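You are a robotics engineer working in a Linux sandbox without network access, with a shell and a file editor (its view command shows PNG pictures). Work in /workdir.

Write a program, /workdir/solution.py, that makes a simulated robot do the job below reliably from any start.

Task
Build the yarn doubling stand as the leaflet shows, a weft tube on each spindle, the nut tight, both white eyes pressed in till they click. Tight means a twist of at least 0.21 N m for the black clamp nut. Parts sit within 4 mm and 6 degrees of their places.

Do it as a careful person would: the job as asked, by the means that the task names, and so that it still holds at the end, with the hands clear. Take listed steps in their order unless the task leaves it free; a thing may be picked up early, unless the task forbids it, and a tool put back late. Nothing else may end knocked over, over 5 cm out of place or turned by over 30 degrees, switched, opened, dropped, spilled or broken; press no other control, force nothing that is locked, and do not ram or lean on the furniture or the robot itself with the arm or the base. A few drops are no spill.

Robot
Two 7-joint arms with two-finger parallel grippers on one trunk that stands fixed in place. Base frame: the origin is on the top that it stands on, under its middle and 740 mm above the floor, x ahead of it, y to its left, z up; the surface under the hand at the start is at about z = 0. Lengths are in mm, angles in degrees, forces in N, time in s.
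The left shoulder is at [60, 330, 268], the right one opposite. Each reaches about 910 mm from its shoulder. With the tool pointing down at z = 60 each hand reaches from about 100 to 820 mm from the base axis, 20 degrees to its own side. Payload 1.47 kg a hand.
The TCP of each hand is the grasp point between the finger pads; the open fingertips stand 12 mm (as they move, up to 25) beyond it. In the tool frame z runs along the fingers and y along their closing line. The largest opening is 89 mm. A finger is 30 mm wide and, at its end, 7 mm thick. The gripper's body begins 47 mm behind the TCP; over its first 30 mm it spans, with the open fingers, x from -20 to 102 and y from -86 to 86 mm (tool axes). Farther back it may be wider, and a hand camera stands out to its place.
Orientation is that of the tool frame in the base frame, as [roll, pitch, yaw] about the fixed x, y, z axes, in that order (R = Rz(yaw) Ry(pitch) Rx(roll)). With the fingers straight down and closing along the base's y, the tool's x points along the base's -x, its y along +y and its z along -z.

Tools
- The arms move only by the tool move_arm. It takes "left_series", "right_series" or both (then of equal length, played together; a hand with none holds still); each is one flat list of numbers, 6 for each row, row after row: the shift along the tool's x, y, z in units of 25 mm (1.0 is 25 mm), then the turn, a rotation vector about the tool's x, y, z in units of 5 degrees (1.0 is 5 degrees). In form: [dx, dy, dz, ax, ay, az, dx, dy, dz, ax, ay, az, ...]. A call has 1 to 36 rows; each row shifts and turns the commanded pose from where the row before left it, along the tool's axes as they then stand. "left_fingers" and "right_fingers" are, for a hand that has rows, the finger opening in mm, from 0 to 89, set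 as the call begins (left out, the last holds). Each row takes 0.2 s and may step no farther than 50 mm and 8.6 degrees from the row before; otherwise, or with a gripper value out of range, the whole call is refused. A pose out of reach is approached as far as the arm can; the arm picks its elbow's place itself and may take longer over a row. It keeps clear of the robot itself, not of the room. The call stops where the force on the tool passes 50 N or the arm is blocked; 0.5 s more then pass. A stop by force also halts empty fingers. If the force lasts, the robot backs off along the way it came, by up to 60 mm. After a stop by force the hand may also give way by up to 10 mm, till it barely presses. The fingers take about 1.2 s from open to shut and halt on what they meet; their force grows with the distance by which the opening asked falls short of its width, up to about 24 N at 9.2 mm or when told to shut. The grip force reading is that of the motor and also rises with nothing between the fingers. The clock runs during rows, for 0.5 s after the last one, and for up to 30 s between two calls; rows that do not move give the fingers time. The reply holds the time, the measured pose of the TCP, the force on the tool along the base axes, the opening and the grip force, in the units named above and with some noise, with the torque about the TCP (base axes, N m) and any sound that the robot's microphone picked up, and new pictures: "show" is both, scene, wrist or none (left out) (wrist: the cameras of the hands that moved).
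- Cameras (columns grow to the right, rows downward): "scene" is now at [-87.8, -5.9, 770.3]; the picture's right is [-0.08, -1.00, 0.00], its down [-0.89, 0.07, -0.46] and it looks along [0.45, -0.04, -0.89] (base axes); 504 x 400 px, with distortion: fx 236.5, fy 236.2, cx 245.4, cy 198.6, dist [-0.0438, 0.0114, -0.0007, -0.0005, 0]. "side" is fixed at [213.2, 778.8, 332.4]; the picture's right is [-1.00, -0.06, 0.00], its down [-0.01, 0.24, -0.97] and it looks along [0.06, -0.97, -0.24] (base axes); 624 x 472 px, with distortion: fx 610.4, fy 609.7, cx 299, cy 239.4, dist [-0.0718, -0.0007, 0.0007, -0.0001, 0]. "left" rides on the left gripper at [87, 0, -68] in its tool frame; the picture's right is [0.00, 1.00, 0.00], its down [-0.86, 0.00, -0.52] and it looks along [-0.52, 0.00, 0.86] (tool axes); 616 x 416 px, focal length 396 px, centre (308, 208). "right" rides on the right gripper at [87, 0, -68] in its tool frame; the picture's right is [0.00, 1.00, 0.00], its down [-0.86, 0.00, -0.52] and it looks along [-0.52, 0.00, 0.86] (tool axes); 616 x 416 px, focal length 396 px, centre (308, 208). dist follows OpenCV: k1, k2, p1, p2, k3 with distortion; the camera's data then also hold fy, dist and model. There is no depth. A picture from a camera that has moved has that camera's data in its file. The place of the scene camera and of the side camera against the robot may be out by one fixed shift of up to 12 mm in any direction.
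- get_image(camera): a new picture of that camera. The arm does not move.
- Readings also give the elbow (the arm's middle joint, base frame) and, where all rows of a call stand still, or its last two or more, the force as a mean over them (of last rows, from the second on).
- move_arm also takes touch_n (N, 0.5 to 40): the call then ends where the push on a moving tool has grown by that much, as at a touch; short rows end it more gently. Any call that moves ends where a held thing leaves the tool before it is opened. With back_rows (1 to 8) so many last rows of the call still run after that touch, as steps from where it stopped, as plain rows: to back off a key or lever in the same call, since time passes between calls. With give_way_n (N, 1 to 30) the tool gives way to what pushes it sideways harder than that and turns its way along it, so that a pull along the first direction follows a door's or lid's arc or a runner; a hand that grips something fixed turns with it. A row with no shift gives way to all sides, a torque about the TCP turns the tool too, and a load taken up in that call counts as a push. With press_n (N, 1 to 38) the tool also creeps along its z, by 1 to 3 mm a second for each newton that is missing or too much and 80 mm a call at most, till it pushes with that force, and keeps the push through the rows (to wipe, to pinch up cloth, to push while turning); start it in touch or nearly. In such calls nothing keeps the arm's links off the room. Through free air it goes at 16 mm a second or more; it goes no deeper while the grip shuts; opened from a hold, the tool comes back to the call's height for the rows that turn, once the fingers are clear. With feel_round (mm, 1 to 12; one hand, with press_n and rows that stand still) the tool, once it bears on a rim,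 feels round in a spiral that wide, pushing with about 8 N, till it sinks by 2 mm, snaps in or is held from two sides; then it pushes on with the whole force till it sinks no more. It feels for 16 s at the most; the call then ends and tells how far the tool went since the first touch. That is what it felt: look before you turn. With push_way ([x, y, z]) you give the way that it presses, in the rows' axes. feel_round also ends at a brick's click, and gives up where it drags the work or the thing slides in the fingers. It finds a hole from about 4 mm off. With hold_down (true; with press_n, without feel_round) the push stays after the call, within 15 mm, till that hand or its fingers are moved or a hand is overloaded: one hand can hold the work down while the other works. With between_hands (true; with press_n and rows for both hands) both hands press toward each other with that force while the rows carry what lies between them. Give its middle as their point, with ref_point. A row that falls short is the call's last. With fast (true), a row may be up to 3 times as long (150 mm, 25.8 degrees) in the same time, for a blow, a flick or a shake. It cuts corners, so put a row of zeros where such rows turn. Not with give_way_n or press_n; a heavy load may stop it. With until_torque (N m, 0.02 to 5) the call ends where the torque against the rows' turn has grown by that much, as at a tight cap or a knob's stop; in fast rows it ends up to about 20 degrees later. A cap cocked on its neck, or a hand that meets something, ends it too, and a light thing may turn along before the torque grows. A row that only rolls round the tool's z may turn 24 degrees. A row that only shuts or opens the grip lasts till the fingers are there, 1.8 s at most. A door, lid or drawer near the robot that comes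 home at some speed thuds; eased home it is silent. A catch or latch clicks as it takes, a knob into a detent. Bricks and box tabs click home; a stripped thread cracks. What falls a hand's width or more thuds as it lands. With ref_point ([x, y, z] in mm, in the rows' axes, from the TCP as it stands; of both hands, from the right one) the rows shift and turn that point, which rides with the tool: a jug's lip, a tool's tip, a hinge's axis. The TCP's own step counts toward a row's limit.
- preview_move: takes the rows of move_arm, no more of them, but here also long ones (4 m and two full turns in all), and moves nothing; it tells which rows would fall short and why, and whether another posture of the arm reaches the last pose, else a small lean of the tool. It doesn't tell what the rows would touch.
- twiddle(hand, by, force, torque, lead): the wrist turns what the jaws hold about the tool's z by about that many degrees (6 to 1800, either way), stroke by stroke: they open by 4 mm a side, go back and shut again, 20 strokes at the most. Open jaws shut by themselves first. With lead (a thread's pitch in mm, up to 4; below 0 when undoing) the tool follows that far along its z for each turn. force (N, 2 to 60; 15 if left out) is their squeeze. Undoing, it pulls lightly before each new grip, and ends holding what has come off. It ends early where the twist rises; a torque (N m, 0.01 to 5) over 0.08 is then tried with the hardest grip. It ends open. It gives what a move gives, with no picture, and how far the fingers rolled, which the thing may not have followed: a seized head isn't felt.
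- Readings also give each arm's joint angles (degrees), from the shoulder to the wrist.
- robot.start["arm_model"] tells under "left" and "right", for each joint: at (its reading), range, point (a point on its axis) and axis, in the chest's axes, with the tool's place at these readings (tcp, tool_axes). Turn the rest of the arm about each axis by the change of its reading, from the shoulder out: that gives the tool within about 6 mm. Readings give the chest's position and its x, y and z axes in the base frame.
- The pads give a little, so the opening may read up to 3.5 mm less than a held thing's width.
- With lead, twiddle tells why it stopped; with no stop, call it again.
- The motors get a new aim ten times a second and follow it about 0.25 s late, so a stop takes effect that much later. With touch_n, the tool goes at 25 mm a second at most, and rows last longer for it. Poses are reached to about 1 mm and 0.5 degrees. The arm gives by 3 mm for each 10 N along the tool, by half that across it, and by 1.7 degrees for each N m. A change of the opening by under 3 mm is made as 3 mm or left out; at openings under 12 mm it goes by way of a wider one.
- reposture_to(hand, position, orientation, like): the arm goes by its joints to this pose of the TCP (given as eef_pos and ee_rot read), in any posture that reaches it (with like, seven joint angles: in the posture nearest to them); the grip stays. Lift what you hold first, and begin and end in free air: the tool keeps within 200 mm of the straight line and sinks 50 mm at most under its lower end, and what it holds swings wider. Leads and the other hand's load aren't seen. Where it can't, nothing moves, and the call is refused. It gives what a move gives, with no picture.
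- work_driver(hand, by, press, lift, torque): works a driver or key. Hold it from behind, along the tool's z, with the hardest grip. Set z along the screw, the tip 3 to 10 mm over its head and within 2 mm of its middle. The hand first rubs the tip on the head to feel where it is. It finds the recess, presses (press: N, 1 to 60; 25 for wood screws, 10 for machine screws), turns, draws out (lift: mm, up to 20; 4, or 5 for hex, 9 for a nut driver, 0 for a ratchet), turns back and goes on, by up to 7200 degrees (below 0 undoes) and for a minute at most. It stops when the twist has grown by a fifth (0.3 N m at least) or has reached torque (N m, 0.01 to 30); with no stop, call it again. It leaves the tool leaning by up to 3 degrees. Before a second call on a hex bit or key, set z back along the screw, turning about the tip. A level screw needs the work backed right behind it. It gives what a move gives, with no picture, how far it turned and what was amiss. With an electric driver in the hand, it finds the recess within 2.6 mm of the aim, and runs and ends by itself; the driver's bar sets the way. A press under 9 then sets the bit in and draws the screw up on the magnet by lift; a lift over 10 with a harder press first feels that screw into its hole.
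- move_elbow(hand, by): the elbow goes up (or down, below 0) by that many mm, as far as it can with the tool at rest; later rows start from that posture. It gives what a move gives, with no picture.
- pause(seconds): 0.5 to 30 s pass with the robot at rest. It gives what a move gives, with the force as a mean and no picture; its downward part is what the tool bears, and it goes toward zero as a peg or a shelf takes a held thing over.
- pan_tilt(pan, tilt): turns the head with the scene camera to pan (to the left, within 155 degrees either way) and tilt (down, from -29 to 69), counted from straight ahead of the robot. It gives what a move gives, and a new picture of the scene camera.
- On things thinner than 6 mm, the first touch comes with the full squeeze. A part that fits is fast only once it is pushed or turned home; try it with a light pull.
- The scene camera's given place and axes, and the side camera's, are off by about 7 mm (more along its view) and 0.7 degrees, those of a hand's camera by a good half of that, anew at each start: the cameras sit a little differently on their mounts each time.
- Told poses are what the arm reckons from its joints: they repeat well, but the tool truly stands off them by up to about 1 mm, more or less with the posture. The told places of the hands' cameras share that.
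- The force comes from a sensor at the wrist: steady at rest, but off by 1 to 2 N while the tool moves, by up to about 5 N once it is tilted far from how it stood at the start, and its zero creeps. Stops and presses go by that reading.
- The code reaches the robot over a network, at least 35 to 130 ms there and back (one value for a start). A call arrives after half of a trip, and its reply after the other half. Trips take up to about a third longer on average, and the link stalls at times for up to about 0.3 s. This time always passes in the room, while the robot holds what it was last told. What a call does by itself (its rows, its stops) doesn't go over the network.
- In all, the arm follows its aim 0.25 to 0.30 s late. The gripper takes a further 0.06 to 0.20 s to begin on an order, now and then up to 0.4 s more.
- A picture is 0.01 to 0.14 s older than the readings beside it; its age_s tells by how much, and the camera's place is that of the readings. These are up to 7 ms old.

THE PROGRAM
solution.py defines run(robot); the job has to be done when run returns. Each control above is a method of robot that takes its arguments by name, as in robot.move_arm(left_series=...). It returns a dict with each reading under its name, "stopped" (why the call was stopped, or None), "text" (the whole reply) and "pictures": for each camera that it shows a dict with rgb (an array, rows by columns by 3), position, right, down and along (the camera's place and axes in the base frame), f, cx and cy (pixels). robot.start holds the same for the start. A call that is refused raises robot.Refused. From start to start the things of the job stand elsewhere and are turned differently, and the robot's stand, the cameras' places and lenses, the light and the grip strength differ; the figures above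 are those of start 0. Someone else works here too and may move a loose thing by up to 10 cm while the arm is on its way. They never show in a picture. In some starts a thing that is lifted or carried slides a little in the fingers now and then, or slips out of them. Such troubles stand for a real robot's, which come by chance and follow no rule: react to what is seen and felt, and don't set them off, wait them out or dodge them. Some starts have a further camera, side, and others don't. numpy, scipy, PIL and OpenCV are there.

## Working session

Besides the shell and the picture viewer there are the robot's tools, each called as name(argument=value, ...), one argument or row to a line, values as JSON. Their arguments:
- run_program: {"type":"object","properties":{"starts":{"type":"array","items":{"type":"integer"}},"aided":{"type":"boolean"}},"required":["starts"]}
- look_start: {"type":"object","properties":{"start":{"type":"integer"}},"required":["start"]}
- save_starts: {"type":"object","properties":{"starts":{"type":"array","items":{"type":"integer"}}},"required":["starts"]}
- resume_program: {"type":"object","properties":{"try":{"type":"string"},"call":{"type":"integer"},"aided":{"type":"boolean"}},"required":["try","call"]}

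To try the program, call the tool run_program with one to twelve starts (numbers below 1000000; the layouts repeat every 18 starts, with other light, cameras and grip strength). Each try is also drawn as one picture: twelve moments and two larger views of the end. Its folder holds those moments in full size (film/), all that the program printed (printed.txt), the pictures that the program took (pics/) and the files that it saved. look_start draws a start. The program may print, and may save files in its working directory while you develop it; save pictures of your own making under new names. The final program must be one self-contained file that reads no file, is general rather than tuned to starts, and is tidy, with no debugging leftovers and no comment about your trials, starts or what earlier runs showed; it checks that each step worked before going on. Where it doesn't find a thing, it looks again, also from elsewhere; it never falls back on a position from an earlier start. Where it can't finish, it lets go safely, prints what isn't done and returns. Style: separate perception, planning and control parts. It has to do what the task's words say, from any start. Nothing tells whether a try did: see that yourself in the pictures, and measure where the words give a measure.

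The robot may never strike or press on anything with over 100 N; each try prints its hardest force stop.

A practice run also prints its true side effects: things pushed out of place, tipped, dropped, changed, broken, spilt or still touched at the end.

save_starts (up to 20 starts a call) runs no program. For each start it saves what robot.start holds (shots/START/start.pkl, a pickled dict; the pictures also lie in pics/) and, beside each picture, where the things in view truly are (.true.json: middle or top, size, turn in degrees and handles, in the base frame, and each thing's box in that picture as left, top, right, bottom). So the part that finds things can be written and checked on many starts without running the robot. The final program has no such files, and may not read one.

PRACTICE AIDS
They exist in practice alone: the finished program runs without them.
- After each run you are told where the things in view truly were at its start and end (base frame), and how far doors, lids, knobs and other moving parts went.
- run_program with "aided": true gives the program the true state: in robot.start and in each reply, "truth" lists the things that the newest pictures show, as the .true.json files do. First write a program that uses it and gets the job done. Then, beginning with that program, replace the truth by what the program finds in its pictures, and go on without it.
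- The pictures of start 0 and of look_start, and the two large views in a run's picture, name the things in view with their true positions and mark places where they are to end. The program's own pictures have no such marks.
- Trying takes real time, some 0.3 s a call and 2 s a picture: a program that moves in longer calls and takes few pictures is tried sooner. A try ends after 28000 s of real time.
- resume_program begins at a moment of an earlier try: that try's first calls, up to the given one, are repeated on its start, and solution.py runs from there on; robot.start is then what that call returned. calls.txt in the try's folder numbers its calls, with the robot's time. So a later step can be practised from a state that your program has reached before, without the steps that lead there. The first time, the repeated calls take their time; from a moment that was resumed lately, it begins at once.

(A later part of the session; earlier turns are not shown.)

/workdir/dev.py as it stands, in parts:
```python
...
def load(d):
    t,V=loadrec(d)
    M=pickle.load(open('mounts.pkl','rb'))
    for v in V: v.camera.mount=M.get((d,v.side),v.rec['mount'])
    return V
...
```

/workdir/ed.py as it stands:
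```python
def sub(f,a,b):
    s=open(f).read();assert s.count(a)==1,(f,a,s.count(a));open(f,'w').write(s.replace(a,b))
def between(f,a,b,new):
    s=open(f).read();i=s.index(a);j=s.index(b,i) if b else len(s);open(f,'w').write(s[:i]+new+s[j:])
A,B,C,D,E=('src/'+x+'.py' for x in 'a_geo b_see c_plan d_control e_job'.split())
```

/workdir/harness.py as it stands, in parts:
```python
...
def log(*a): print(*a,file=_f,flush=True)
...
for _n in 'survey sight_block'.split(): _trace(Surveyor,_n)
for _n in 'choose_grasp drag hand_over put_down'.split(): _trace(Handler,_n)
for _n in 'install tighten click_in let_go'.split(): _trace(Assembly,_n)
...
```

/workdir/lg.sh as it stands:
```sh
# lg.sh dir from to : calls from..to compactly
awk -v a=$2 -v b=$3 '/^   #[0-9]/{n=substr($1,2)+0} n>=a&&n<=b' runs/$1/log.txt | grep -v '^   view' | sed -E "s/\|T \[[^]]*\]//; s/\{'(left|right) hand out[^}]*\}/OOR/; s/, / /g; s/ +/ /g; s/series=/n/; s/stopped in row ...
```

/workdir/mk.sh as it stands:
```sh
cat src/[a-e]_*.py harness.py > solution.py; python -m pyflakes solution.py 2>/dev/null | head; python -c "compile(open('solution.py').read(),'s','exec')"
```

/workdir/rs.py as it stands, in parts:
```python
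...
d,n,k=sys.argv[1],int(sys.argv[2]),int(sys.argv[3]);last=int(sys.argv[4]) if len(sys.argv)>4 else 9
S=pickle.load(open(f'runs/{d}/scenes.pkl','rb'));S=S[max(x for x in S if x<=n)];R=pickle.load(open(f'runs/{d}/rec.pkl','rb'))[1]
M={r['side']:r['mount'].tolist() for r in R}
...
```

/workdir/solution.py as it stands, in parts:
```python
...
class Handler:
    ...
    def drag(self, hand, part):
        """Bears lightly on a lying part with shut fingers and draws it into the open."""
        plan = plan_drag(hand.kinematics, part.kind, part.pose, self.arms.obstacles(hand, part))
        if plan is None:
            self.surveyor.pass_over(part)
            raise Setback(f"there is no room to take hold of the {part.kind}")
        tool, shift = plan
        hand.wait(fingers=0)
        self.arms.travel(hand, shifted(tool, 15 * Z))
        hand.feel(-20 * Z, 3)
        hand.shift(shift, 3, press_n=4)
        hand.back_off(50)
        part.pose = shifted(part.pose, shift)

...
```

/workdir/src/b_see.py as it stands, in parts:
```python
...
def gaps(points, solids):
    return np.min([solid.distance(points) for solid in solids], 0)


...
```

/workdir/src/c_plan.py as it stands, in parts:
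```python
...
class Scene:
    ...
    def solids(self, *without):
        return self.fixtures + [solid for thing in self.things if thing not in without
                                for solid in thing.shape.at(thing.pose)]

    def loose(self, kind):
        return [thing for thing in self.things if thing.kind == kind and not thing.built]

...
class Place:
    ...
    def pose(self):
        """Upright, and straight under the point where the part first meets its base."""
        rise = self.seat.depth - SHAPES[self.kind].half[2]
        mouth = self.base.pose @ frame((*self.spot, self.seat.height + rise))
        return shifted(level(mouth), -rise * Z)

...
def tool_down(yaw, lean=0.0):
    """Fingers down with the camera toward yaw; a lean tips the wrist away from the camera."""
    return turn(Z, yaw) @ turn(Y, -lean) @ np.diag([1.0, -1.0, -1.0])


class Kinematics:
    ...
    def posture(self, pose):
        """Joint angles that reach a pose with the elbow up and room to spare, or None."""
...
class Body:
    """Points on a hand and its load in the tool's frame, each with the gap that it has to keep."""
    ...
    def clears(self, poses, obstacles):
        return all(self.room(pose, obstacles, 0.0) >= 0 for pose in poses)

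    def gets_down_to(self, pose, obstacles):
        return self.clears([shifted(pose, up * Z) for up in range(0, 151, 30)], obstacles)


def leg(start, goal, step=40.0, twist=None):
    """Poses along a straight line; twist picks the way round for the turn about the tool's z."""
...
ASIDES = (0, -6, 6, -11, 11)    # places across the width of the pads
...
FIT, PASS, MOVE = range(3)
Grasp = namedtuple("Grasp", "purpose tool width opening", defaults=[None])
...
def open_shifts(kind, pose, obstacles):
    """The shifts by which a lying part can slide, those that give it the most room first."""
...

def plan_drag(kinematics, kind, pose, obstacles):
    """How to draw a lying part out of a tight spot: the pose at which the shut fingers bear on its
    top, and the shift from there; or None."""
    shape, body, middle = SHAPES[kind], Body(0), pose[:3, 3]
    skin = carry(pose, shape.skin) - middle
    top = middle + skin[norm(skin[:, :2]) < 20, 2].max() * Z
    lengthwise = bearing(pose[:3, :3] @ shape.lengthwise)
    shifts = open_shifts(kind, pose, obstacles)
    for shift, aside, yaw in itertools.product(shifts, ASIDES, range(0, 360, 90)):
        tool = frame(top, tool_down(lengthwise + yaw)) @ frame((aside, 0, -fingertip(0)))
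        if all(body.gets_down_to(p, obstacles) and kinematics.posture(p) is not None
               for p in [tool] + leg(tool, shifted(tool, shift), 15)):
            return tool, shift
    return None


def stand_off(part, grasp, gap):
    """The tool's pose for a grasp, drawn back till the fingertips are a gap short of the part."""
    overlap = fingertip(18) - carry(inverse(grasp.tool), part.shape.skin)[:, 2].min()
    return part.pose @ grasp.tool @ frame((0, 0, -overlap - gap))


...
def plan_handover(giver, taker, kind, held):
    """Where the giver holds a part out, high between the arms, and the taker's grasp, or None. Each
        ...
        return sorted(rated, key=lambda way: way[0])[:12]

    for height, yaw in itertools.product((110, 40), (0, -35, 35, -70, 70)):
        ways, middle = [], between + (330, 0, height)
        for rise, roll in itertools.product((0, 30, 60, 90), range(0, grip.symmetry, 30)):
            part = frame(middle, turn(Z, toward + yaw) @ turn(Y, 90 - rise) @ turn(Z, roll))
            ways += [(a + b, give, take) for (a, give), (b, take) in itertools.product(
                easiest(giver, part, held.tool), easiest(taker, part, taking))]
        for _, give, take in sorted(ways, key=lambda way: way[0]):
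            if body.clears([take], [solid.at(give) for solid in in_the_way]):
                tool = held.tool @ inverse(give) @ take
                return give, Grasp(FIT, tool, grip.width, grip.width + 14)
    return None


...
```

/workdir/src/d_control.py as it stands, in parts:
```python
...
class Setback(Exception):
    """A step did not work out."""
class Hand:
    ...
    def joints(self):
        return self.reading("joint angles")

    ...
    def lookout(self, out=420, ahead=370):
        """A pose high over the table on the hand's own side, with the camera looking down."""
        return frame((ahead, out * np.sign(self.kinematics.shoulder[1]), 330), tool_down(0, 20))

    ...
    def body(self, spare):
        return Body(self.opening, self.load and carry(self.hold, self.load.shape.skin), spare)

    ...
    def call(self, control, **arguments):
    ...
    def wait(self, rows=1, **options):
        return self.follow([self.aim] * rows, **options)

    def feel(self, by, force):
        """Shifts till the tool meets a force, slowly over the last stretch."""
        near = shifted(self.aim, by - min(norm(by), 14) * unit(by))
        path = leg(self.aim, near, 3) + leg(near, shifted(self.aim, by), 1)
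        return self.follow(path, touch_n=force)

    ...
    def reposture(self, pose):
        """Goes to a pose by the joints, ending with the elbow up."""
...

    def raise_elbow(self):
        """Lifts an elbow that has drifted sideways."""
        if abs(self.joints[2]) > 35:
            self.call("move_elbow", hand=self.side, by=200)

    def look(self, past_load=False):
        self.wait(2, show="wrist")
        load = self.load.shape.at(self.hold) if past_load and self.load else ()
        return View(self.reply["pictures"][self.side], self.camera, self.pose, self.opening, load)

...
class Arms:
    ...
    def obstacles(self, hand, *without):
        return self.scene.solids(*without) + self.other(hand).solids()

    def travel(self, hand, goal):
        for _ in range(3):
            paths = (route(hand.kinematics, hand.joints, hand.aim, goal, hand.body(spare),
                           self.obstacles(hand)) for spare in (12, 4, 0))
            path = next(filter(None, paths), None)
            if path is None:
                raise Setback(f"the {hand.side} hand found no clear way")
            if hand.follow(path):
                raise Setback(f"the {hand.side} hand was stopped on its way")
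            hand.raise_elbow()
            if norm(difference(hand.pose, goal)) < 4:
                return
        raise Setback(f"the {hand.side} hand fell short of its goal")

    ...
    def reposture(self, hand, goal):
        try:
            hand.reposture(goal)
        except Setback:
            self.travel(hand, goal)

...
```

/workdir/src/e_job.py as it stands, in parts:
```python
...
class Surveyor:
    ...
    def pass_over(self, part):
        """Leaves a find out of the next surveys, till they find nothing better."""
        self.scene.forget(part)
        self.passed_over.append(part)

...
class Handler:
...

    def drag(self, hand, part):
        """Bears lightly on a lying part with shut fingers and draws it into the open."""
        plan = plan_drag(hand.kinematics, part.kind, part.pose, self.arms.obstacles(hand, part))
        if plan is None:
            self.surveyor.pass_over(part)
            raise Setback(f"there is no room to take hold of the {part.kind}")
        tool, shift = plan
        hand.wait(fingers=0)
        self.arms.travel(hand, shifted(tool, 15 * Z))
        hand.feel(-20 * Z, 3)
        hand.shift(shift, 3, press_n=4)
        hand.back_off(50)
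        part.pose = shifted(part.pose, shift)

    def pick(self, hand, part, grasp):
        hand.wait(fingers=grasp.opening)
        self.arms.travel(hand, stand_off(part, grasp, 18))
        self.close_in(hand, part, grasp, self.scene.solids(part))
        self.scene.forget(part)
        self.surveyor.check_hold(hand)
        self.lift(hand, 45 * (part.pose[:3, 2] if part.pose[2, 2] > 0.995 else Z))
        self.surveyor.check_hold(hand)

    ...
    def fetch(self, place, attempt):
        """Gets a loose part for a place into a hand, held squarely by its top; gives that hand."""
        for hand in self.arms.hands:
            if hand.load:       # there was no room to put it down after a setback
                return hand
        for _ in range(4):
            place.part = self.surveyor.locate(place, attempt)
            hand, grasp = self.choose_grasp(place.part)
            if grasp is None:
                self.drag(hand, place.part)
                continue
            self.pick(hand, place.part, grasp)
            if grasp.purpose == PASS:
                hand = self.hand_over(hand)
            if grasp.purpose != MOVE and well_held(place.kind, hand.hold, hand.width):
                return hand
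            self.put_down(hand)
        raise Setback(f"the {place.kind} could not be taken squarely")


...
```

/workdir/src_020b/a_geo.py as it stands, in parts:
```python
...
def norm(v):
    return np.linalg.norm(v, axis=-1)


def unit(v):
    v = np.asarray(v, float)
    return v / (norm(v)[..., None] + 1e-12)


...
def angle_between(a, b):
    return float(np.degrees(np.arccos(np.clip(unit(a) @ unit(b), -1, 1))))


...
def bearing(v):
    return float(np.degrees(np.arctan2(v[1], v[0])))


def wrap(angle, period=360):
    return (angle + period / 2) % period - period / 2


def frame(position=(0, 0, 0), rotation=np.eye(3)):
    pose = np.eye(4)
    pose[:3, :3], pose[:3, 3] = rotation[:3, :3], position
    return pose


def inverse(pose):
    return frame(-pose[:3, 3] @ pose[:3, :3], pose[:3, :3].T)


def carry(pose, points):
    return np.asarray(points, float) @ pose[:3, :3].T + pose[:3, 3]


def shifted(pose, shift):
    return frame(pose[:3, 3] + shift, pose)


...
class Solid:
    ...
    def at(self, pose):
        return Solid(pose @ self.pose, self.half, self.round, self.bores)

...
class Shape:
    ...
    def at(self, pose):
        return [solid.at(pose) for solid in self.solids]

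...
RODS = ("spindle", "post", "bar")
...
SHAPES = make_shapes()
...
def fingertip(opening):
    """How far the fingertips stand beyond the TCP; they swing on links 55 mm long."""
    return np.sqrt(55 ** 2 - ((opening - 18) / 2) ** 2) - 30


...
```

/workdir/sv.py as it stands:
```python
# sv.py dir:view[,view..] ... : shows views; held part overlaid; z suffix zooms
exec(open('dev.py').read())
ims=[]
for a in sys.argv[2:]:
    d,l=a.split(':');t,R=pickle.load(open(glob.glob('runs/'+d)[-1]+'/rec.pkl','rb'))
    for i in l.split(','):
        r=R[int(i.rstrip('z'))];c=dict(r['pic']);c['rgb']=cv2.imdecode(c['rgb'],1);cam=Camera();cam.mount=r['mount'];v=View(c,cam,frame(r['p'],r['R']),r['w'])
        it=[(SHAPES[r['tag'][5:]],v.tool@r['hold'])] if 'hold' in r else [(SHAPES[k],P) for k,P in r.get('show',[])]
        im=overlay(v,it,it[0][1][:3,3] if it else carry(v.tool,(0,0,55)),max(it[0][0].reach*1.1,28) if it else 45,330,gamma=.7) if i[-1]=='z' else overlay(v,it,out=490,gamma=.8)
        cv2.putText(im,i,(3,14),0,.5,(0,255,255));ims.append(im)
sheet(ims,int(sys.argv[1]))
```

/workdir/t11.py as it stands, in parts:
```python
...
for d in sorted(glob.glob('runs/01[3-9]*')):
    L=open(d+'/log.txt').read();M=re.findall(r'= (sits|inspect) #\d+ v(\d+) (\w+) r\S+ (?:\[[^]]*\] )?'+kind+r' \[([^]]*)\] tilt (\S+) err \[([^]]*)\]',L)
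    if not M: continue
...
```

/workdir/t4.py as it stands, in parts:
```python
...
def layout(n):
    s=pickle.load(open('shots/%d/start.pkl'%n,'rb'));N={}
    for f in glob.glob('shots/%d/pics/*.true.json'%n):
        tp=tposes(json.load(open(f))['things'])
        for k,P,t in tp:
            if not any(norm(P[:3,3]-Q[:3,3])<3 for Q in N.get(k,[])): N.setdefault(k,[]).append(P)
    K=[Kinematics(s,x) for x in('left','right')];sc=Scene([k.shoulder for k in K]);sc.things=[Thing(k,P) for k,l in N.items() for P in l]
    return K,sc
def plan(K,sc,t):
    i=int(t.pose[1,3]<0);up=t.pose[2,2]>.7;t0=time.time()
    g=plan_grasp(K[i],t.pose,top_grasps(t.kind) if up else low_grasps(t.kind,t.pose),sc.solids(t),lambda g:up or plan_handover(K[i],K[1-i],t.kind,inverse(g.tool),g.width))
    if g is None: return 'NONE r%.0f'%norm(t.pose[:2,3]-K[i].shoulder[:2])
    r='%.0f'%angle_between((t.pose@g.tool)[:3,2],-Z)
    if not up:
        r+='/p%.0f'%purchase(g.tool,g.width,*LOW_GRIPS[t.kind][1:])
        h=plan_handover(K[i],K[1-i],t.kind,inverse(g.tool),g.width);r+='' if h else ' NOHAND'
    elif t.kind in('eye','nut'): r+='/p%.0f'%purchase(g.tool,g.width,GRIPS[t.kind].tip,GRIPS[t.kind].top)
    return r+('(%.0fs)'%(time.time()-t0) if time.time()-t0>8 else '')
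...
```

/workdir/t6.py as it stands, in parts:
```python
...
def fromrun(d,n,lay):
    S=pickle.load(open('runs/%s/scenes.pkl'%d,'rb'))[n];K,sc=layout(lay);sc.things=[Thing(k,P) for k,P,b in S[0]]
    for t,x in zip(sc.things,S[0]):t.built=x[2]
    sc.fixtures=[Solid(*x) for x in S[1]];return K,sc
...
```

```bash
cd /workdir && cat > t15.py <<'E'
exec(open('t4.py').read().split('def plan(')[0])
for d in sorted(glob.glob('runs/026*')+glob.glob('runs/019*'))[int(sys.argv[1])::2]:
    R=pickle.load(open(d+'/rec.pkl','rb'))[1];K,sc=layout(int(d.split('start')[1])%18)
    for l in open(d+'/log.txt'):
        if l.startswith('> hand_over'):
            n=int(l.split('#')[1]);r=[r for r in R if 'hold' in r and r['call']<=n][-1];kind=r['tag'][5:];i=int(r['side']=='right');tool=inverse(r['hold'])
            t0=time.time();p=plan_handover(K[i],K[1-i],kind,Grasp(PASS,tool,r['w']))
            if p is None:print(d[-2:],kind,r['hold'][:3,3].round(1),'NONE');continue
            g=p[0];t=g@inverse(tool)@p[1].tool;P=g@inverse(tool)
            print(d[-2:],kind[:4],f"z{P[2,3]:.0f} b{bearing(P[:3,2]):.0f} r{90-angle_between(P[:3,2],Z):.0f} {K[i].posture(g)[4:].round().astype(int).tolist()}{K[1-i].posture(t)[4:].round().astype(int).tolist()} {time.time()-t0:.0f}s".replace(', ',','),end=' | ')
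E
(python t15.py 0 > o1.txt 2>&1 &); python t15.py 1; sleep 15; cat o1.txt
```

```text
70 purp z378 b-90 r60 [67,62,81][27,69,-5] 0s | 70 oran z378 b-90 r60 [66,62,82][27,69,-5] 1s | 70 post z378 b90 r60 [78,65,72][27,76,25] 0s | 70 bar z378 b90 r60 [-102,53,3][27,67,-35] 0s | 70 eye z378 b90 r60 [65,62,82][27,68,-5] 1s | 73 bar z378 b90 r60 [67,36,-4][27,67,-4] 0s | 73 eye z378 b90 r60 [65,62,82][27,68,-5] 1s | 75 post z378 b-90 r60 [78,66,72][27,76,25] 0s | 75 eye z378 b-158 r90 [76,105,53][0,92,-15] 1s | 85 spin z378 b90 r60 [66,62,82][27,73,-5] 0s | 85 post z378 b-90 r30 [52,60,94][62,73,-6] 0s | 85 bar z378 b90 r0 [91,53,32][98,79,23] 0s | 85 nut z378 b90 r0 [98,80,3][97,81,3] 1s | 85 eye [18.7  0.2 19.2] NONE
85 eye z378 b90 r30 [13,23,-51][65,63,4] 1s | 62 spin z378 b90 r60 [76,67,73][27,73,-5] 0s | 64 spin z378 b-90 r60 [110,63,45][27,73,-5] 0s | 64 bar z378 b90 r0 [99,76,-2][98,79,-7] 0s | 02 spin z378 b-90 r60 [79,67,71][27,73,-5] 0s | 02 post z378 b90 r30 [-15,46,-23][62,73,54] 0s | 74 spin z378 b-90 r60 [39,63,106][27,73,-5] 0s | 74 post z378 b90 r30 [-15,46,-23][62,73,54] 0s | 74 bar z378 b90 r0 [99,76,-2][98,79,-7] 0s | 74 eye z378 b90 r30 [-5,34,-33][65,63,4] 1s | 82 oran z378 b-90 r0 [-3,66,-46][97,81,-7] 0s | 82 eye z378 b90 r0 [98,80,2][97,80,3] 1s | 
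```

```bash
cd /workdir && python - <<'E'
exec(open('ed.py').read())
sub(C,'''        for _, give, take in sorted(ways, key=lambda way: way[0]):
            if body.clears([take], [solid.at(give) for solid in in_the_way]):
''','''        ways.sort(key=lambda way: way[0])
        for higher, (_, give, take) in itertools.product((0, 1.5), ways):
            take = take @ frame(-higher * Z)
            if body.clears([take], [solid.at(give) for solid in in_the_way]):
''')
E
python t15.py 1 | tr '|' '\n' | grep eye; cat > t16.py <<'E'
exec(open('t6.py').read().split('if __name__')[0].split('\nfor ')[0])
K,sc=fromrun('026_start102',522,12);t=sc.loose('bar')[0];ob=sc.solids(t)
print(carry(inverse(sc.block.pose),t.pose[:3,3]),t.pose[:3,:3].round(2),norm(t.pose[:2,3]-K[1].shoulder[:2]))
print(plan(K,sc,t));print([s.round().tolist() for s in open_shifts('bar',t.pose,ob)])
for k in K: print(plan_drag(k,'bar',t.pose,ob))
E
python t16.py; python sv.py 2 026_start102:161,162
```

```text
 70 eye z378 b90 r60 [65,62,82][27,68,-5] 1s 
 73 eye z378 b90 r60 [65,62,82][27,68,-5] 1s 
 75 eye z378 b-158 r90 [76,105,53][0,92,-15] 1s 
 85 eye z378 b90 r30 [-33,45,-5][65,63,4] 1s 
 85 eye z378 b90 r30 [13,23,-51][65,63,4] 1s 
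[ -89.27 -312.98   42.36] [[-0.96 -0.28 -0.  ]
 [ 0.28 -0.96 -0.  ]
 [-0.   -0.    1.  ]] 349.1750721344446
NONE r349
[[-38.0, 11.0, 0.0], [-39.0, -9.0, 0.0], [-29.0, -28.0, 0.0], [-11.0, -38.0, 0.0], [9.0, -39.0, 0.0], [28.0, -29.0, 0.0], [-29.0, 8.0, 0.0], [-29.0, -7.0, 0.0], [-49.0, -12.0, 0.0], [-22.0, -21.0, 0.0]]
None
None
```

View /workdir/pics/a.png

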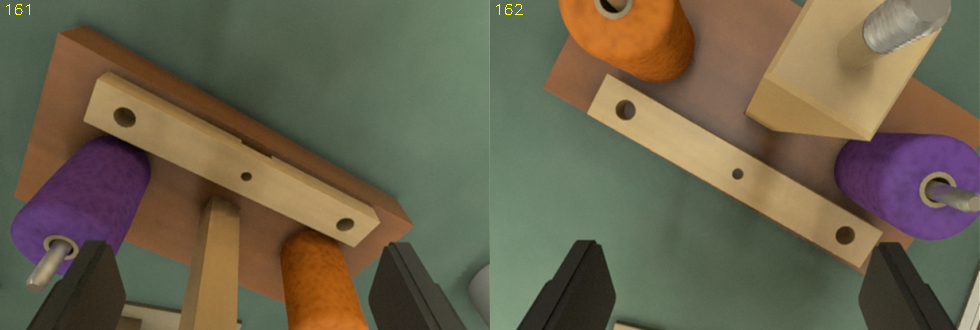

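```bash
cd /workdir && python - <<'E'
exec(open('ed.py').read())
sub(C,'''    for shift, aside, yaw in itertools.product(shifts, ASIDES, range(0, 360, 90)):
        tool = frame(top, tool_down(lengthwise + yaw)) @ frame((aside, 0, -fingertip(0)))
''','''    stances = [(0, aside) for aside in ASIDES] + [(20, 15), (-20, -15)]     # upright, or on an edge
    for shift, (lean, aside), yaw in itertools.product(shifts, stances, range(0, 360, 90)):
        tool = frame(top, tool_down(lengthwise + yaw, lean)) @ frame((aside, 0, -fingertip(0)))
''')
E
python lint.py; python t16.py | tail -9; sh mk.sh; python rs.py 026_start102 502 5 7
```

```text
unused def run
unused run
attrs set() long [] lines 2114
[ -89.27 -312.98   42.36] [[-0.96 -0.28 -0.  ]
 [ 0.28 -0.96 -0.  ]
 [-0.   -0.    1.  ]] 349.1750721344446
NONE r349
[[-38.0, 11.0, 0.0], [-39.0, -9.0, 0.0], [-29.0, -28.0, 0.0], [-11.0, -38.0, 0.0], [9.0, -39.0, 0.0], [28.0, -29.0, 0.0], [-29.0, 8.0, 0.0], [-29.0, -7.0, 0.0], [-49.0, -12.0, 0.0], [-22.0, -21.0, 0.0]]
None
None
```

```bash
cd /workdir && cat > t17.py <<'E'
exec(open('t6.py').read().split('if __name__')[0].split('\nfor ')[0])
K,sc=fromrun('026_start102',522,12);t=sc.loose('bar')[0];ob=sc.solids(t);b=Body(0)
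top=t.pose[:3,3]+8*Z
for yaw in (-106,74,-16,164):
  for lean,aside in ((20,15),(-20,-15)):
    tool = frame(top, tool_down(yaw, lean)) @ frame((aside, 0, -fingertip(0)))
    print(yaw,lean,[round(float(gaps(carry(tool,p),ob).min()-g),1) for p,g in b.groups],b.gets_down_to(tool,ob),[k.posture(tool) is not None for k in K])
E
python t17.py; grep -n 'stances' src/c_plan.py; head -3 t4.py
```

```text
-106 20 [15.8, 7.5, -14.0] False [True, True]
-106 -20 [5.9, 17.2, -9.1] False [True, True]
74 20 [5.9, 17.2, -16.7] False [True, True]
74 -20 [15.8, 7.5, -14.0] False [True, True]
-16 20 [15.8, -10.1, -12.1] False [True, True]
-16 -20 [15.8, -10.0, -12.1] False [True, True]
164 20 [15.8, -10.0, -12.1] False [True, True]
164 -20 [15.8, -10.1, -12.1] False [True, True]
435:    stances = [(0, aside) for aside in ASIDES] + [(20, 15), (-20, -15)]     # upright, or on an edge
436:    for shift, (lean, aside), yaw in itertools.product(shifts, stances, range(0, 360, 90)):
exec(open('dev.py').read())
import json
def layout(n):
```

```bash
cd /workdir && python - <<'E'
exec(open('ed.py').read())
sub(C,"[(20, 15), (-20, -15)]","[(32, 15), (-32, -15)]")
sub(E,"hand.shift(shift, 3, press_n=4)","hand.shift(shift, 3, press_n=4, push_way=(-tool[2, :3]).tolist())")
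E
python t16.py | tail -8; sh mk.sh; python rs.py 026_start102 502 5 7; tail -3 solution.py | cut -c1-100
```

```text
(array([[ -0.24,  -0.96,   0.15, 312.94],
       [ -0.81,   0.28,   0.51, -89.4 ],
       [ -0.53,   0.  ,  -0.85,  78.97],
       [  0.  ,   0.  ,   0.  ,   1.  ]]), array([-38.39,  11.22,   0.  ]))
(array([[ -0.24,  -0.96,   0.15, 312.94],
       [ -0.81,   0.28,   0.51, -89.4 ],
       [ -0.53,   0.  ,  -0.85,  78.97],
       [  0.  ,   0.  ,   0.  ,   1.  ]]), array([-38.39,  11.22,   0.  ]))
    a.STEPS=a.STEPS[5:7]
    def prep(): a.let_go();a.surveyor.overview=[v for h in a.arms.hands for v in a.arms.sweep(h)]
    a.surveyor.prepare=prep;a.build()
```

resume_program(
  try="026_start102",
  call=502,
  aided=true,
)

```text
start 102: the program ran to its end; ended at 1585 s after 176 calls; force stops 0; side effects: none; picture: runs/027_start102/film.png
truly, at the start (base frame, mm): dark oak block middle [322.0, -44.0, 17.0], turned -17.0 degrees; steel spindle middle [396.0, 255.0, 68.0], turned -92.0 degrees; orange weft tube middle [446.0, 132.0, 41.0], turned -94.0 degrees; steel spindle middle [393.0, 175.0, 68.0], turned -92.0 degrees; purple weft tube middle [268.0, 169.0, 44.0], turned -17.0 degrees; square post middle [435.0, -370.0, 109.0], turned -90.0 degrees; guide bar middle [332.0, -223.0, 8.0], turned 2.0 degrees; black clamp nut middle [387.0, -397.0, 14.0], turned -117.0 degrees; white thread eye middle [302.0, -298.0, 16.0], turned 135.0 degrees; white thread eye middle [168.0, -403.0, 10.0], turned 26.0 degrees; fittings board middle [360.0, -330.0, 13.0], turned -90.0 degrees; weft board middle [349.0, 217.0, 14.0], turned -92.0 degrees; doubling stand leaflet middle [617.0, -68.0, 133.0], turned -90.0 degrees
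truly, at the end (base frame, mm): dark oak block middle [322.0, -44.0, 17.0], turned -17.0 degrees; steel spindle middle [398.0, -68.0, 72.0], turned -62.0 degrees; orange weft tube middle [243.0, -22.0, 72.0], turned -87.0 degrees; steel spindle middle [245.0, -21.0, 72.0], turned -106.0 degrees; purple weft tube middle [398.0, -67.0, 72.0], turned -5.0 degrees; square post middle [322.0, -44.0, 113.0], turned 163.0 degrees; guide bar middle [310.0, -88.0, 42.0], turned -16.0 degrees; black clamp nut middle [384.0, -395.0, 14.0], turned -118.0 degrees; white thread eye middle [301.0, -295.0, 16.0], turned 134.0 degrees; white thread eye middle [168.0, -403.0, 10.0], turned 26.0 degrees; blue towel middle [290.0, 516.0, 26.0], its own corners [[234.0, 430.0, 9.0], [267.0, 485.0, 1.0], [325.0, 600.0, 1.0], [230.0, 480.0, 14.0]], 16% lying open; fittings board middle [359.0, -328.0, 13.0], turned -91.0 degrees; weft board middle [349.0, 217.0, 14.0], turned -92.0 degrees
Setback: the right hand fell short of its goal.
Setback: the right hand fell short of its goal.
Setback: the right hand fell short of its goal.
Setback: the right hand fell short of its goal.
Setback: the right hand fell short of its goal.
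Stopped, as the bar could not be fitted. Not done: bar, nut.
```

```bash
cd /workdir; n=$(grep -m1 SETBACK runs/027_start102/log.txt | sed -E 's/.*#([0-9]+).*/\1/'); echo $n; sh lg.sh 027_start102 $((n-9)) $((n+1)) 200; grep -m1 "hand out" runs/027_start102/log.txt | grep -o "{.*}" | cut -c1-400
```

```text
96
 #87 1393.2 l move_elbow by=200 [361.0 30.3 331.0] F [1.1 0.9 0.5] w 88.8 OOR [179.9 -19.9 0.1] [ 20 -24 27 126 -4 62 48]
 #88 1394.2 l n2 [361.0 30.3 331.1] F [1.0 0.9 0.5] w 88.8 [179.9 -19.9 0.1] [ 20 -24 27 126 -4 62 48]
 #89 1397.8 l n14 [370.3 421.1 331.6] F [1.1 0.7 0.5] w 88.8 [179.9 -19.9 0.1] [ 11 -52 -22 144 -16 66 -2]
 #90 1398.8 r n2 [360.8 -448.9 330.4] F [-1.0 0.9 -0.3] w 88.8 [179.8 -20.3 0.4] [ 44 -31 -45 117 156 -66 -175]
 #91 1399.6 r move_elbow by=200 [360.8 -448.7 330.3] F [-1.0 1.0 -0.3] w 88.8 OOR [179.7 -20.3 0.4] [ 44 -31 -45 117 156 -66 -175]
 #92 1400.6 r n2 [360.8 -448.8 330.3] F [-1.0 1.1 -0.2] w 88.8 [179.7 -20.3 0.4] [ 44 -31 -45 117 156 -66 -175]
 #93 1408.5 r n36 [360.1 -284.3 330.0] F [-1.1 0.7 -0.5] w 88.8 [160.3 -4.0 79.1] [ 16 -22 -2 120 174 -62 118]
 #94 1410.7 r n10 [360.8 -254.8 329.8] F [-1.1 0.7 -0.3] w 88.8 OOR [171.7 -18.0 25.4] [ 12 -20 6 118 176 -62 175]
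 #95 1411.5 r n4 [360.8 -254.8 329.9] F [-1.2 0.6 -0.4] w 88.8 OOR [171.7 -18.0 25.4] [ 12 -20 6 118 176 -62 175]
 #96 1412.3 r n4 [360.8 -254.8 329.9] F [-1.2 0.5 -0.3] w 88.8 OOR [171.7 -18.0 25.5] [ 12 -20 6 118 176 -62 175]
!! SETBACK #96 survey the right hand fell short of its goal
> let_go #96
 #97 1414.0 r n6 [345.5 -254.3 372.8] F [-1.0 1.0 -0.5] w 88.8 [171.7 -18.1 25.5] [ 12 -21 6 113 176 -70 175]
{'left hand out of reach, approached as far as the arm can': 'row 1'}
```

```bash
cd /workdir && grep -E '^(>|=|!!)' runs/027_start102/log.txt | grep -v 'find_block\|take_stock' | head -14 | sed -E 's/ +/ /g' | cut -c1-110; n=$(grep -m1 '> drag' runs/027_start102/log.txt | sed -E 's/.*#([0-9]+).*/\1/'); sh lg.sh 027_start102 $((n+1)) $((n+8)) 170 | grep '^ #'; python - <<'E'
import re,glob
for f in sorted(glob.glob('runs/0[12]*/log.txt')):
    m=99;first=None
    for l in open(f):
        if l.startswith('   #') and '|T' in l:
            try:j=[int(x) for x in re.findall(r'\[([^\]]*)\]',l)[-1].split()]
            except ValueError: continue
            if len(j)==7:
                m=min(m,j[5])
                if j[5]<0 and not first:first=l.split()[0]
    if m<15:print(f[5:16],m,first,end='; ')
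E
```

```text
> let_go #0
> install #17 bar 0
> survey #17 0
= inspect #35 v13 True r0.14 bar [312.9 -89.3 42.8] tilt 0.7 err [-0.1 0.7 0.8] tilt 0
> choose_grasp #35
> drag #36
= inspect #46 v15 False r0.02 bar [274.6 -78. 42.8] tilt 0.7 err [-35.4 10. 0.8] tilt 0
> survey #46 1
= inspect #65 v23 True r0.18 bar [310.8 -87.5 42.3] tilt 0.3 err [0.8 0.5 0.3] tilt 0
> choose_grasp #65
> drag #66
= inspect #79 v25 False r0.03 bar [272.4 -76.2 42.3] tilt 0.3 err [-37.6 11.8 0.3] tilt 0
> survey #79 1
!! SETBACK #96 survey the right hand fell short of its goal
 #37 1248.6 r fingers=0.0 n1 [369.3 -419.4 331.0] F [-1.0 0.9 -0.2] w 0.0 [179.8 -19.8 0.0] [ 3 -50 -16 144 -10 64 -7]
 #38 1252.8 r n18 [312.2 -87.8 93.6] F [-0.7 1.2 -0.1] w 0.0 [179.9 31.7 -106.6] [ 27 -17 19 164 83 20 76]
 #39 1256.3 r touch_n=3 n17 [312.2 -89.2 78.9] F [-0.9 1.5 0.5] w 0.0 STOP 15: touch [180.0 31.7 -106.4] [ 27 -13 18 163 90 18 68]
 #40 1259.7 r press_n=4 push_way=[ 0.53 -0. 0.85] n14 [273.6 -78.0 79.1] F [1.2 0.0 4.3] w 0.0 [-179.8 31.7 -106.3] [ 32 -17 23 167 97 16 70]
 #41 1261.7 r n7 [265.8 -103.1 120.1] F [-0.9 1.4 -0.3] w 0.0 [-180.0 31.7 -106.5] [ 29 -39 21 176 70 27 96]
 #42 1263.7 r fingers=89.0 n1 [266.2 -102.5 120.0] F [-1.1 1.5 -0.4] w 88.8 [-180.0 31.7 -106.5] [ 29 -38 21 175 70 27 96]
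 #43 1265.1 r n4 [277.4 -110.7 112.0] F [-1.1 1.4 -0.2] w 88.8 [-179.9 24.0 -85.7] [ 22 -29 17 167 50 38 83]
 #44 1266.1 r n2 [277.2 -110.4 112.1] F [-1.2 1.5 -0.1] w 88.8 [-179.8 24.0 -85.7] [ 22 -29 17 167 50 37 83]
012_start53 -14 #399; 015_start61 12 None; 015_start68 -57 #257; 015_start69 -2 #498; 016_start69 -6 #536; 019_start64 -10 #210; 019_start70 -6 #503; 026_start82 1 None; 026_start85 -22 #663; 027_start10 -95 #72; 
```

```bash
cd /workdir && python - <<'E'
exec(open('ed.py').read())
between(D,'    def raise_elbow(','    def look(','''    def mend_posture(self):
        """Lifts an elbow that has drifted sideways; unfolds, high up, a wrist that has flipped."""
        if self.joints[5] < 0 and abs(self.joints[4]) > 90:
            self.shift(max(0, self.lookout()[2, 3] - self.aim[2, 3]) * Z)
            self.reposture(self.lookout())
        elif abs(self.joints[2]) > 35:
            self.call("move_elbow", hand=self.side, by=200)

''')
sub(D,'hand.raise_elbow()','hand.mend_posture()')
between(C,'def plan_drag(','def stand_off(','''def plan_slide(kinematics, kind, pose, obstacles):
    """How to slide a lying part out of a tight spot with shut fingers: the tool's pose, its shift
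    from there, and whether it bears on the part's top, not pushing from behind; or None."""
    shape, body, middle = SHAPES[kind], Body(0), pose[:3, 3]
    skin, shifts = carry(pose, shape.skin) - middle, open_shifts(kind, pose, obstacles)
    top = middle + skin[norm(skin[:, :2]) < 20, 2].max() * Z
    lengthwise = bearing(pose[:3, :3] @ shape.lengthwise)
    pushes = [(middle + ((skin @ unit(shift)).min() - 12) * unit(shift),
               tool_down(bearing(shift) + yaw, lean), shift + 5 * unit(shift), False)
              for shift in shifts for lean in (0, -16, 16) for yaw in (-90, 90)
              if kind not in RODS or abs(wrap(bearing(shift) - lengthwise, 90)) < 1]
    drags = [(top, tool_down(lengthwise + yaw), shift, True)
             for shift in shifts for yaw in range(0, 360, 90)]
    for (point, rotation, shift, on_top), aside in itertools.product(pushes + drags, ASIDES):
        tool = frame(point, rotation) @ frame((aside, 0, -fingertip(0)))
        if all(body.gets_down_to(p, obstacles) and kinematics.posture(p) is not None
               for p in [tool] + leg(tool, shifted(tool, shift), 15)):
            return tool, shift, on_top
    return None


''')
between(E,'    def drag(','    def pick(','''    def slide(self, hand, part):
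        """Pushes or draws a lying part into the open with shut fingers."""
        plan = plan_slide(hand.kinematics, part.kind, part.pose, self.arms.obstacles(hand, part))
        if plan is None:
            self.surveyor.pass_over(part)
            raise Setback(f"there is no room to take hold of the {part.kind}")
        tool, shift, on_top = plan
        hand.wait(fingers=0)
        self.arms.travel(hand, shifted(tool, 30 * Z))
        if hand.feel(-(35 if on_top else 30) * Z, 3):
            hand.shift(shift, 3, press_n=4)
        else:
            hand.shift(shift, 3, touch_n=6)
        hand.shift(50 * Z, 8)
        part.pose = shifted(part.pose, shift)

''')
sub(E,'self.drag(hand','self.slide(hand')
sub('harness.py','choose_grasp drag','choose_grasp slide')
sub('t16.py','plan_drag','plan_slide')
E
python lint.py; python t16.py | tail -4; sh mk.sh; python rs.py 026_start102 502 5 7; grep -n -E '^(89|90|59[0-2]) ' runs/027_start102/calls.txt; wc -l runs/027_start102/calls.txt
```

```text
unused def run
unused run
attrs set() long [] lines 2123
(array([[   0.28,    0.96,    0.  ,  417.4 ],
       [   0.96,   -0.28,    0.  , -131.26],
       [   0.  ,    0.  ,   -1.  ,   66.62],
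       [   0.  ,    0.  ,    0.  ,    1.  ]]), array([-43.19,  12.63,   0.  ]), False)
89:89 222.7 s move_arm
90:90 223.7 s move_arm
590:590 1394.2 s move_arm
591:591 1397.8 s move_arm
592:592 1398.8 s move_arm
678 runs/027_start102/calls.txt
```

```bash
cd /workdir && python - <<'E'
exec(open('ed.py').read())
sub(E,'''        if hand.feel(-(35 if on_top else 30) * Z, 3):
            hand.shift(shift, 3, press_n=4)
        else:
            hand.shift(shift, 3, touch_n=6)
''','''        if hand.feel(-(35 if on_top else 30) * Z, 3) != on_top:
            raise Setback(f"the {part.kind} did not lie as it seemed to")
        hand.shift(shift, 3, **({"press_n": 4} if on_top else {"touch_n": 6}))
''')
E
python lint.py; sh mk.sh; python rs.py 026_start102 502 5 7; tail -3 solution.py | cut -c1-60
```

```text
unused def run
unused run
attrs set() long [] lines 2122
    a.STEPS=a.STEPS[5:7]
    def prep(): a.let_go();a.surveyor.overview=[v for h in a
    a.surveyor.prepare=prep;a.build()
```

resume_program(
  try="027_start102",
  call=592,
  aided=true,
)

```text
start 102: the program ran to its end; ended at 1900 s after 149 calls; force stops 0; side effects: none; picture: runs/028_start102/film.png
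truly, at the start (base frame, mm): dark oak block middle [322.0, -44.0, 17.0], turned -17.0 degrees; steel spindle middle [396.0, 255.0, 68.0], turned -92.0 degrees; orange weft tube middle [446.0, 132.0, 41.0], turned -94.0 degrees; steel spindle middle [393.0, 175.0, 68.0], turned -92.0 degrees; purple weft tube middle [268.0, 169.0, 44.0], turned -17.0 degrees; square post middle [435.0, -370.0, 109.0], turned -90.0 degrees; guide bar middle [332.0, -223.0, 8.0], turned 2.0 degrees; black clamp nut middle [387.0, -397.0, 14.0], turned -117.0 degrees; white thread eye middle [302.0, -298.0, 16.0], turned 135.0 degrees; white thread eye middle [168.0, -403.0, 10.0], turned 26.0 degrees; fittings board middle [360.0, -330.0, 13.0], turned -90.0 degrees; weft board middle [349.0, 217.0, 14.0], turned -92.0 degrees; doubling stand leaflet middle [617.0, -68.0, 133.0], turned -90.0 degrees
truly, at the end (base frame, mm): dark oak block middle [322.0, -44.0, 17.0], turned -17.0 degrees; steel spindle middle [398.0, -68.0, 72.0], turned -62.0 degrees; orange weft tube middle [243.0, -22.0, 72.0], turned -87.0 degrees; steel spindle middle [245.0, -21.0, 72.0], turned -106.0 degrees; purple weft tube middle [398.0, -67.0, 72.0], turned -5.0 degrees; square post middle [322.0, -44.0, 113.0], turned 164.0 degrees; guide bar middle [322.0, -44.0, 195.0], turned 164.0 degrees; black clamp nut middle [322.0, -44.0, 210.0], turned -118.0 degrees; white thread eye middle [301.0, -295.0, 16.0], turned 134.0 degrees; white thread eye middle [168.0, -403.0, 10.0], turned 26.0 degrees; blue towel middle [290.0, 516.0, 26.0], its own corners [[234.0, 430.0, 9.0], [267.0, 485.0, 1.0], [325.0, 600.0, 1.0], [230.0, 480.0, 14.0]], 16% lying open; fittings board middle [359.0, -328.0, 13.0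], turned -91.0 degrees; weft board middle [349.0, 217.0, 14.0], turned -92.0 degrees
The stand is built.
```

```bash
cd /workdir; grep -h -B1 'reposture' runs/028_start102/log.txt | sed -E 's/\|T \[[^]]*\]//; s/ +/ /g' | cut -c1-170; grep -E '^(> slide|= close_in|= inspect|!!)' runs/028_start102/log.txt | sed -E 's/ +/ /g' | cut -c1-120; grep twiddle runs/028_start102/log.txt | sed -E "s/.*torque=([0-9.]+) force=15 (\[[^]]*\]).* w [0-9.]+ (.*)\{'fingers rolled': ([-0-9]+).*/\1 \2 \4 \3/; s/the twist at the wrist rose to the torque asked for/T/"; rm -rf src_020 src_020b; cp -r src src_028; cat src/[a-e]_*.py > solution.py; grep -n -i -E 'truth|open\(|pickle|start [0-9]|trial|debug' solution.py; tail -4 solution.py; python -c "import solution"
```

```text
 #3 1402.3 r series=1 [370.1, -419.8, 329.6] F [-1.1, 0.6, -0.4] w 88.8 [179.9, -19.7, -0.2] [ 62 -39 -47 119 145 -71 -156]
 #4 1406.4 r reposture_to [369.7, -420.2, 330.2] F [-1.0, 0.6, -0.3] w 88.8 [-180.0, -20.1, 0.0] [-21 -47 0 145 8 64 -23]
= inspect #36 v13 True r0.13 bar [310.9 -87.3 42.6] tilt 0.7 err [0.9 0.7 0.6] tilt 0
> slide #37
= inspect #47 v15 True r0.14 bar [271.8 -74.7 42.2] tilt 0.3 err [0.8 0.3 0.2] tilt 0
= close_in #57 v16 r0.92 M lean 10 open 14 bar [271.8 -74.5 42. ] tilt 0.3 err [0.8 0.5 0. ] tilt 0
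= inspect #71 v20 True r0.12 bar [ 338.8 -488.9 8.3] tilt 0.2 err [ 0.8 -0.9 0.3] tilt 0
= close_in #81 v21 r0.96 F lean 0 open 14 bar [ 338.7 -489.1 8.1] tilt 0.1 err [ 0.7 -1.1 0.1] tilt 0
= inspect #108 v30 True r0.86 nut [ 385.2 -395.1 14.3] tilt 0.5 err [ 1.2 -0.1 0.3] tilt 0
= close_in #116 v31 r0.81 F lean 0 open 14 nut [ 386. -395.1 14.5] tilt 0.5 err [1. 0.9 0.5] tilt 1
0.32 [321.2, -42.0, 237.2] 900  
0.32 [322.0, -43.7, 235.4] 900  
0.32 [321.7, -42.7, 233.9] 370 T 
0.26 [321.7, -42.9, 233.7] 1 T 
0.26 [322.3, -43.0, 233.5] 1 T 


def run(robot):
    Assembly(robot).build()
```

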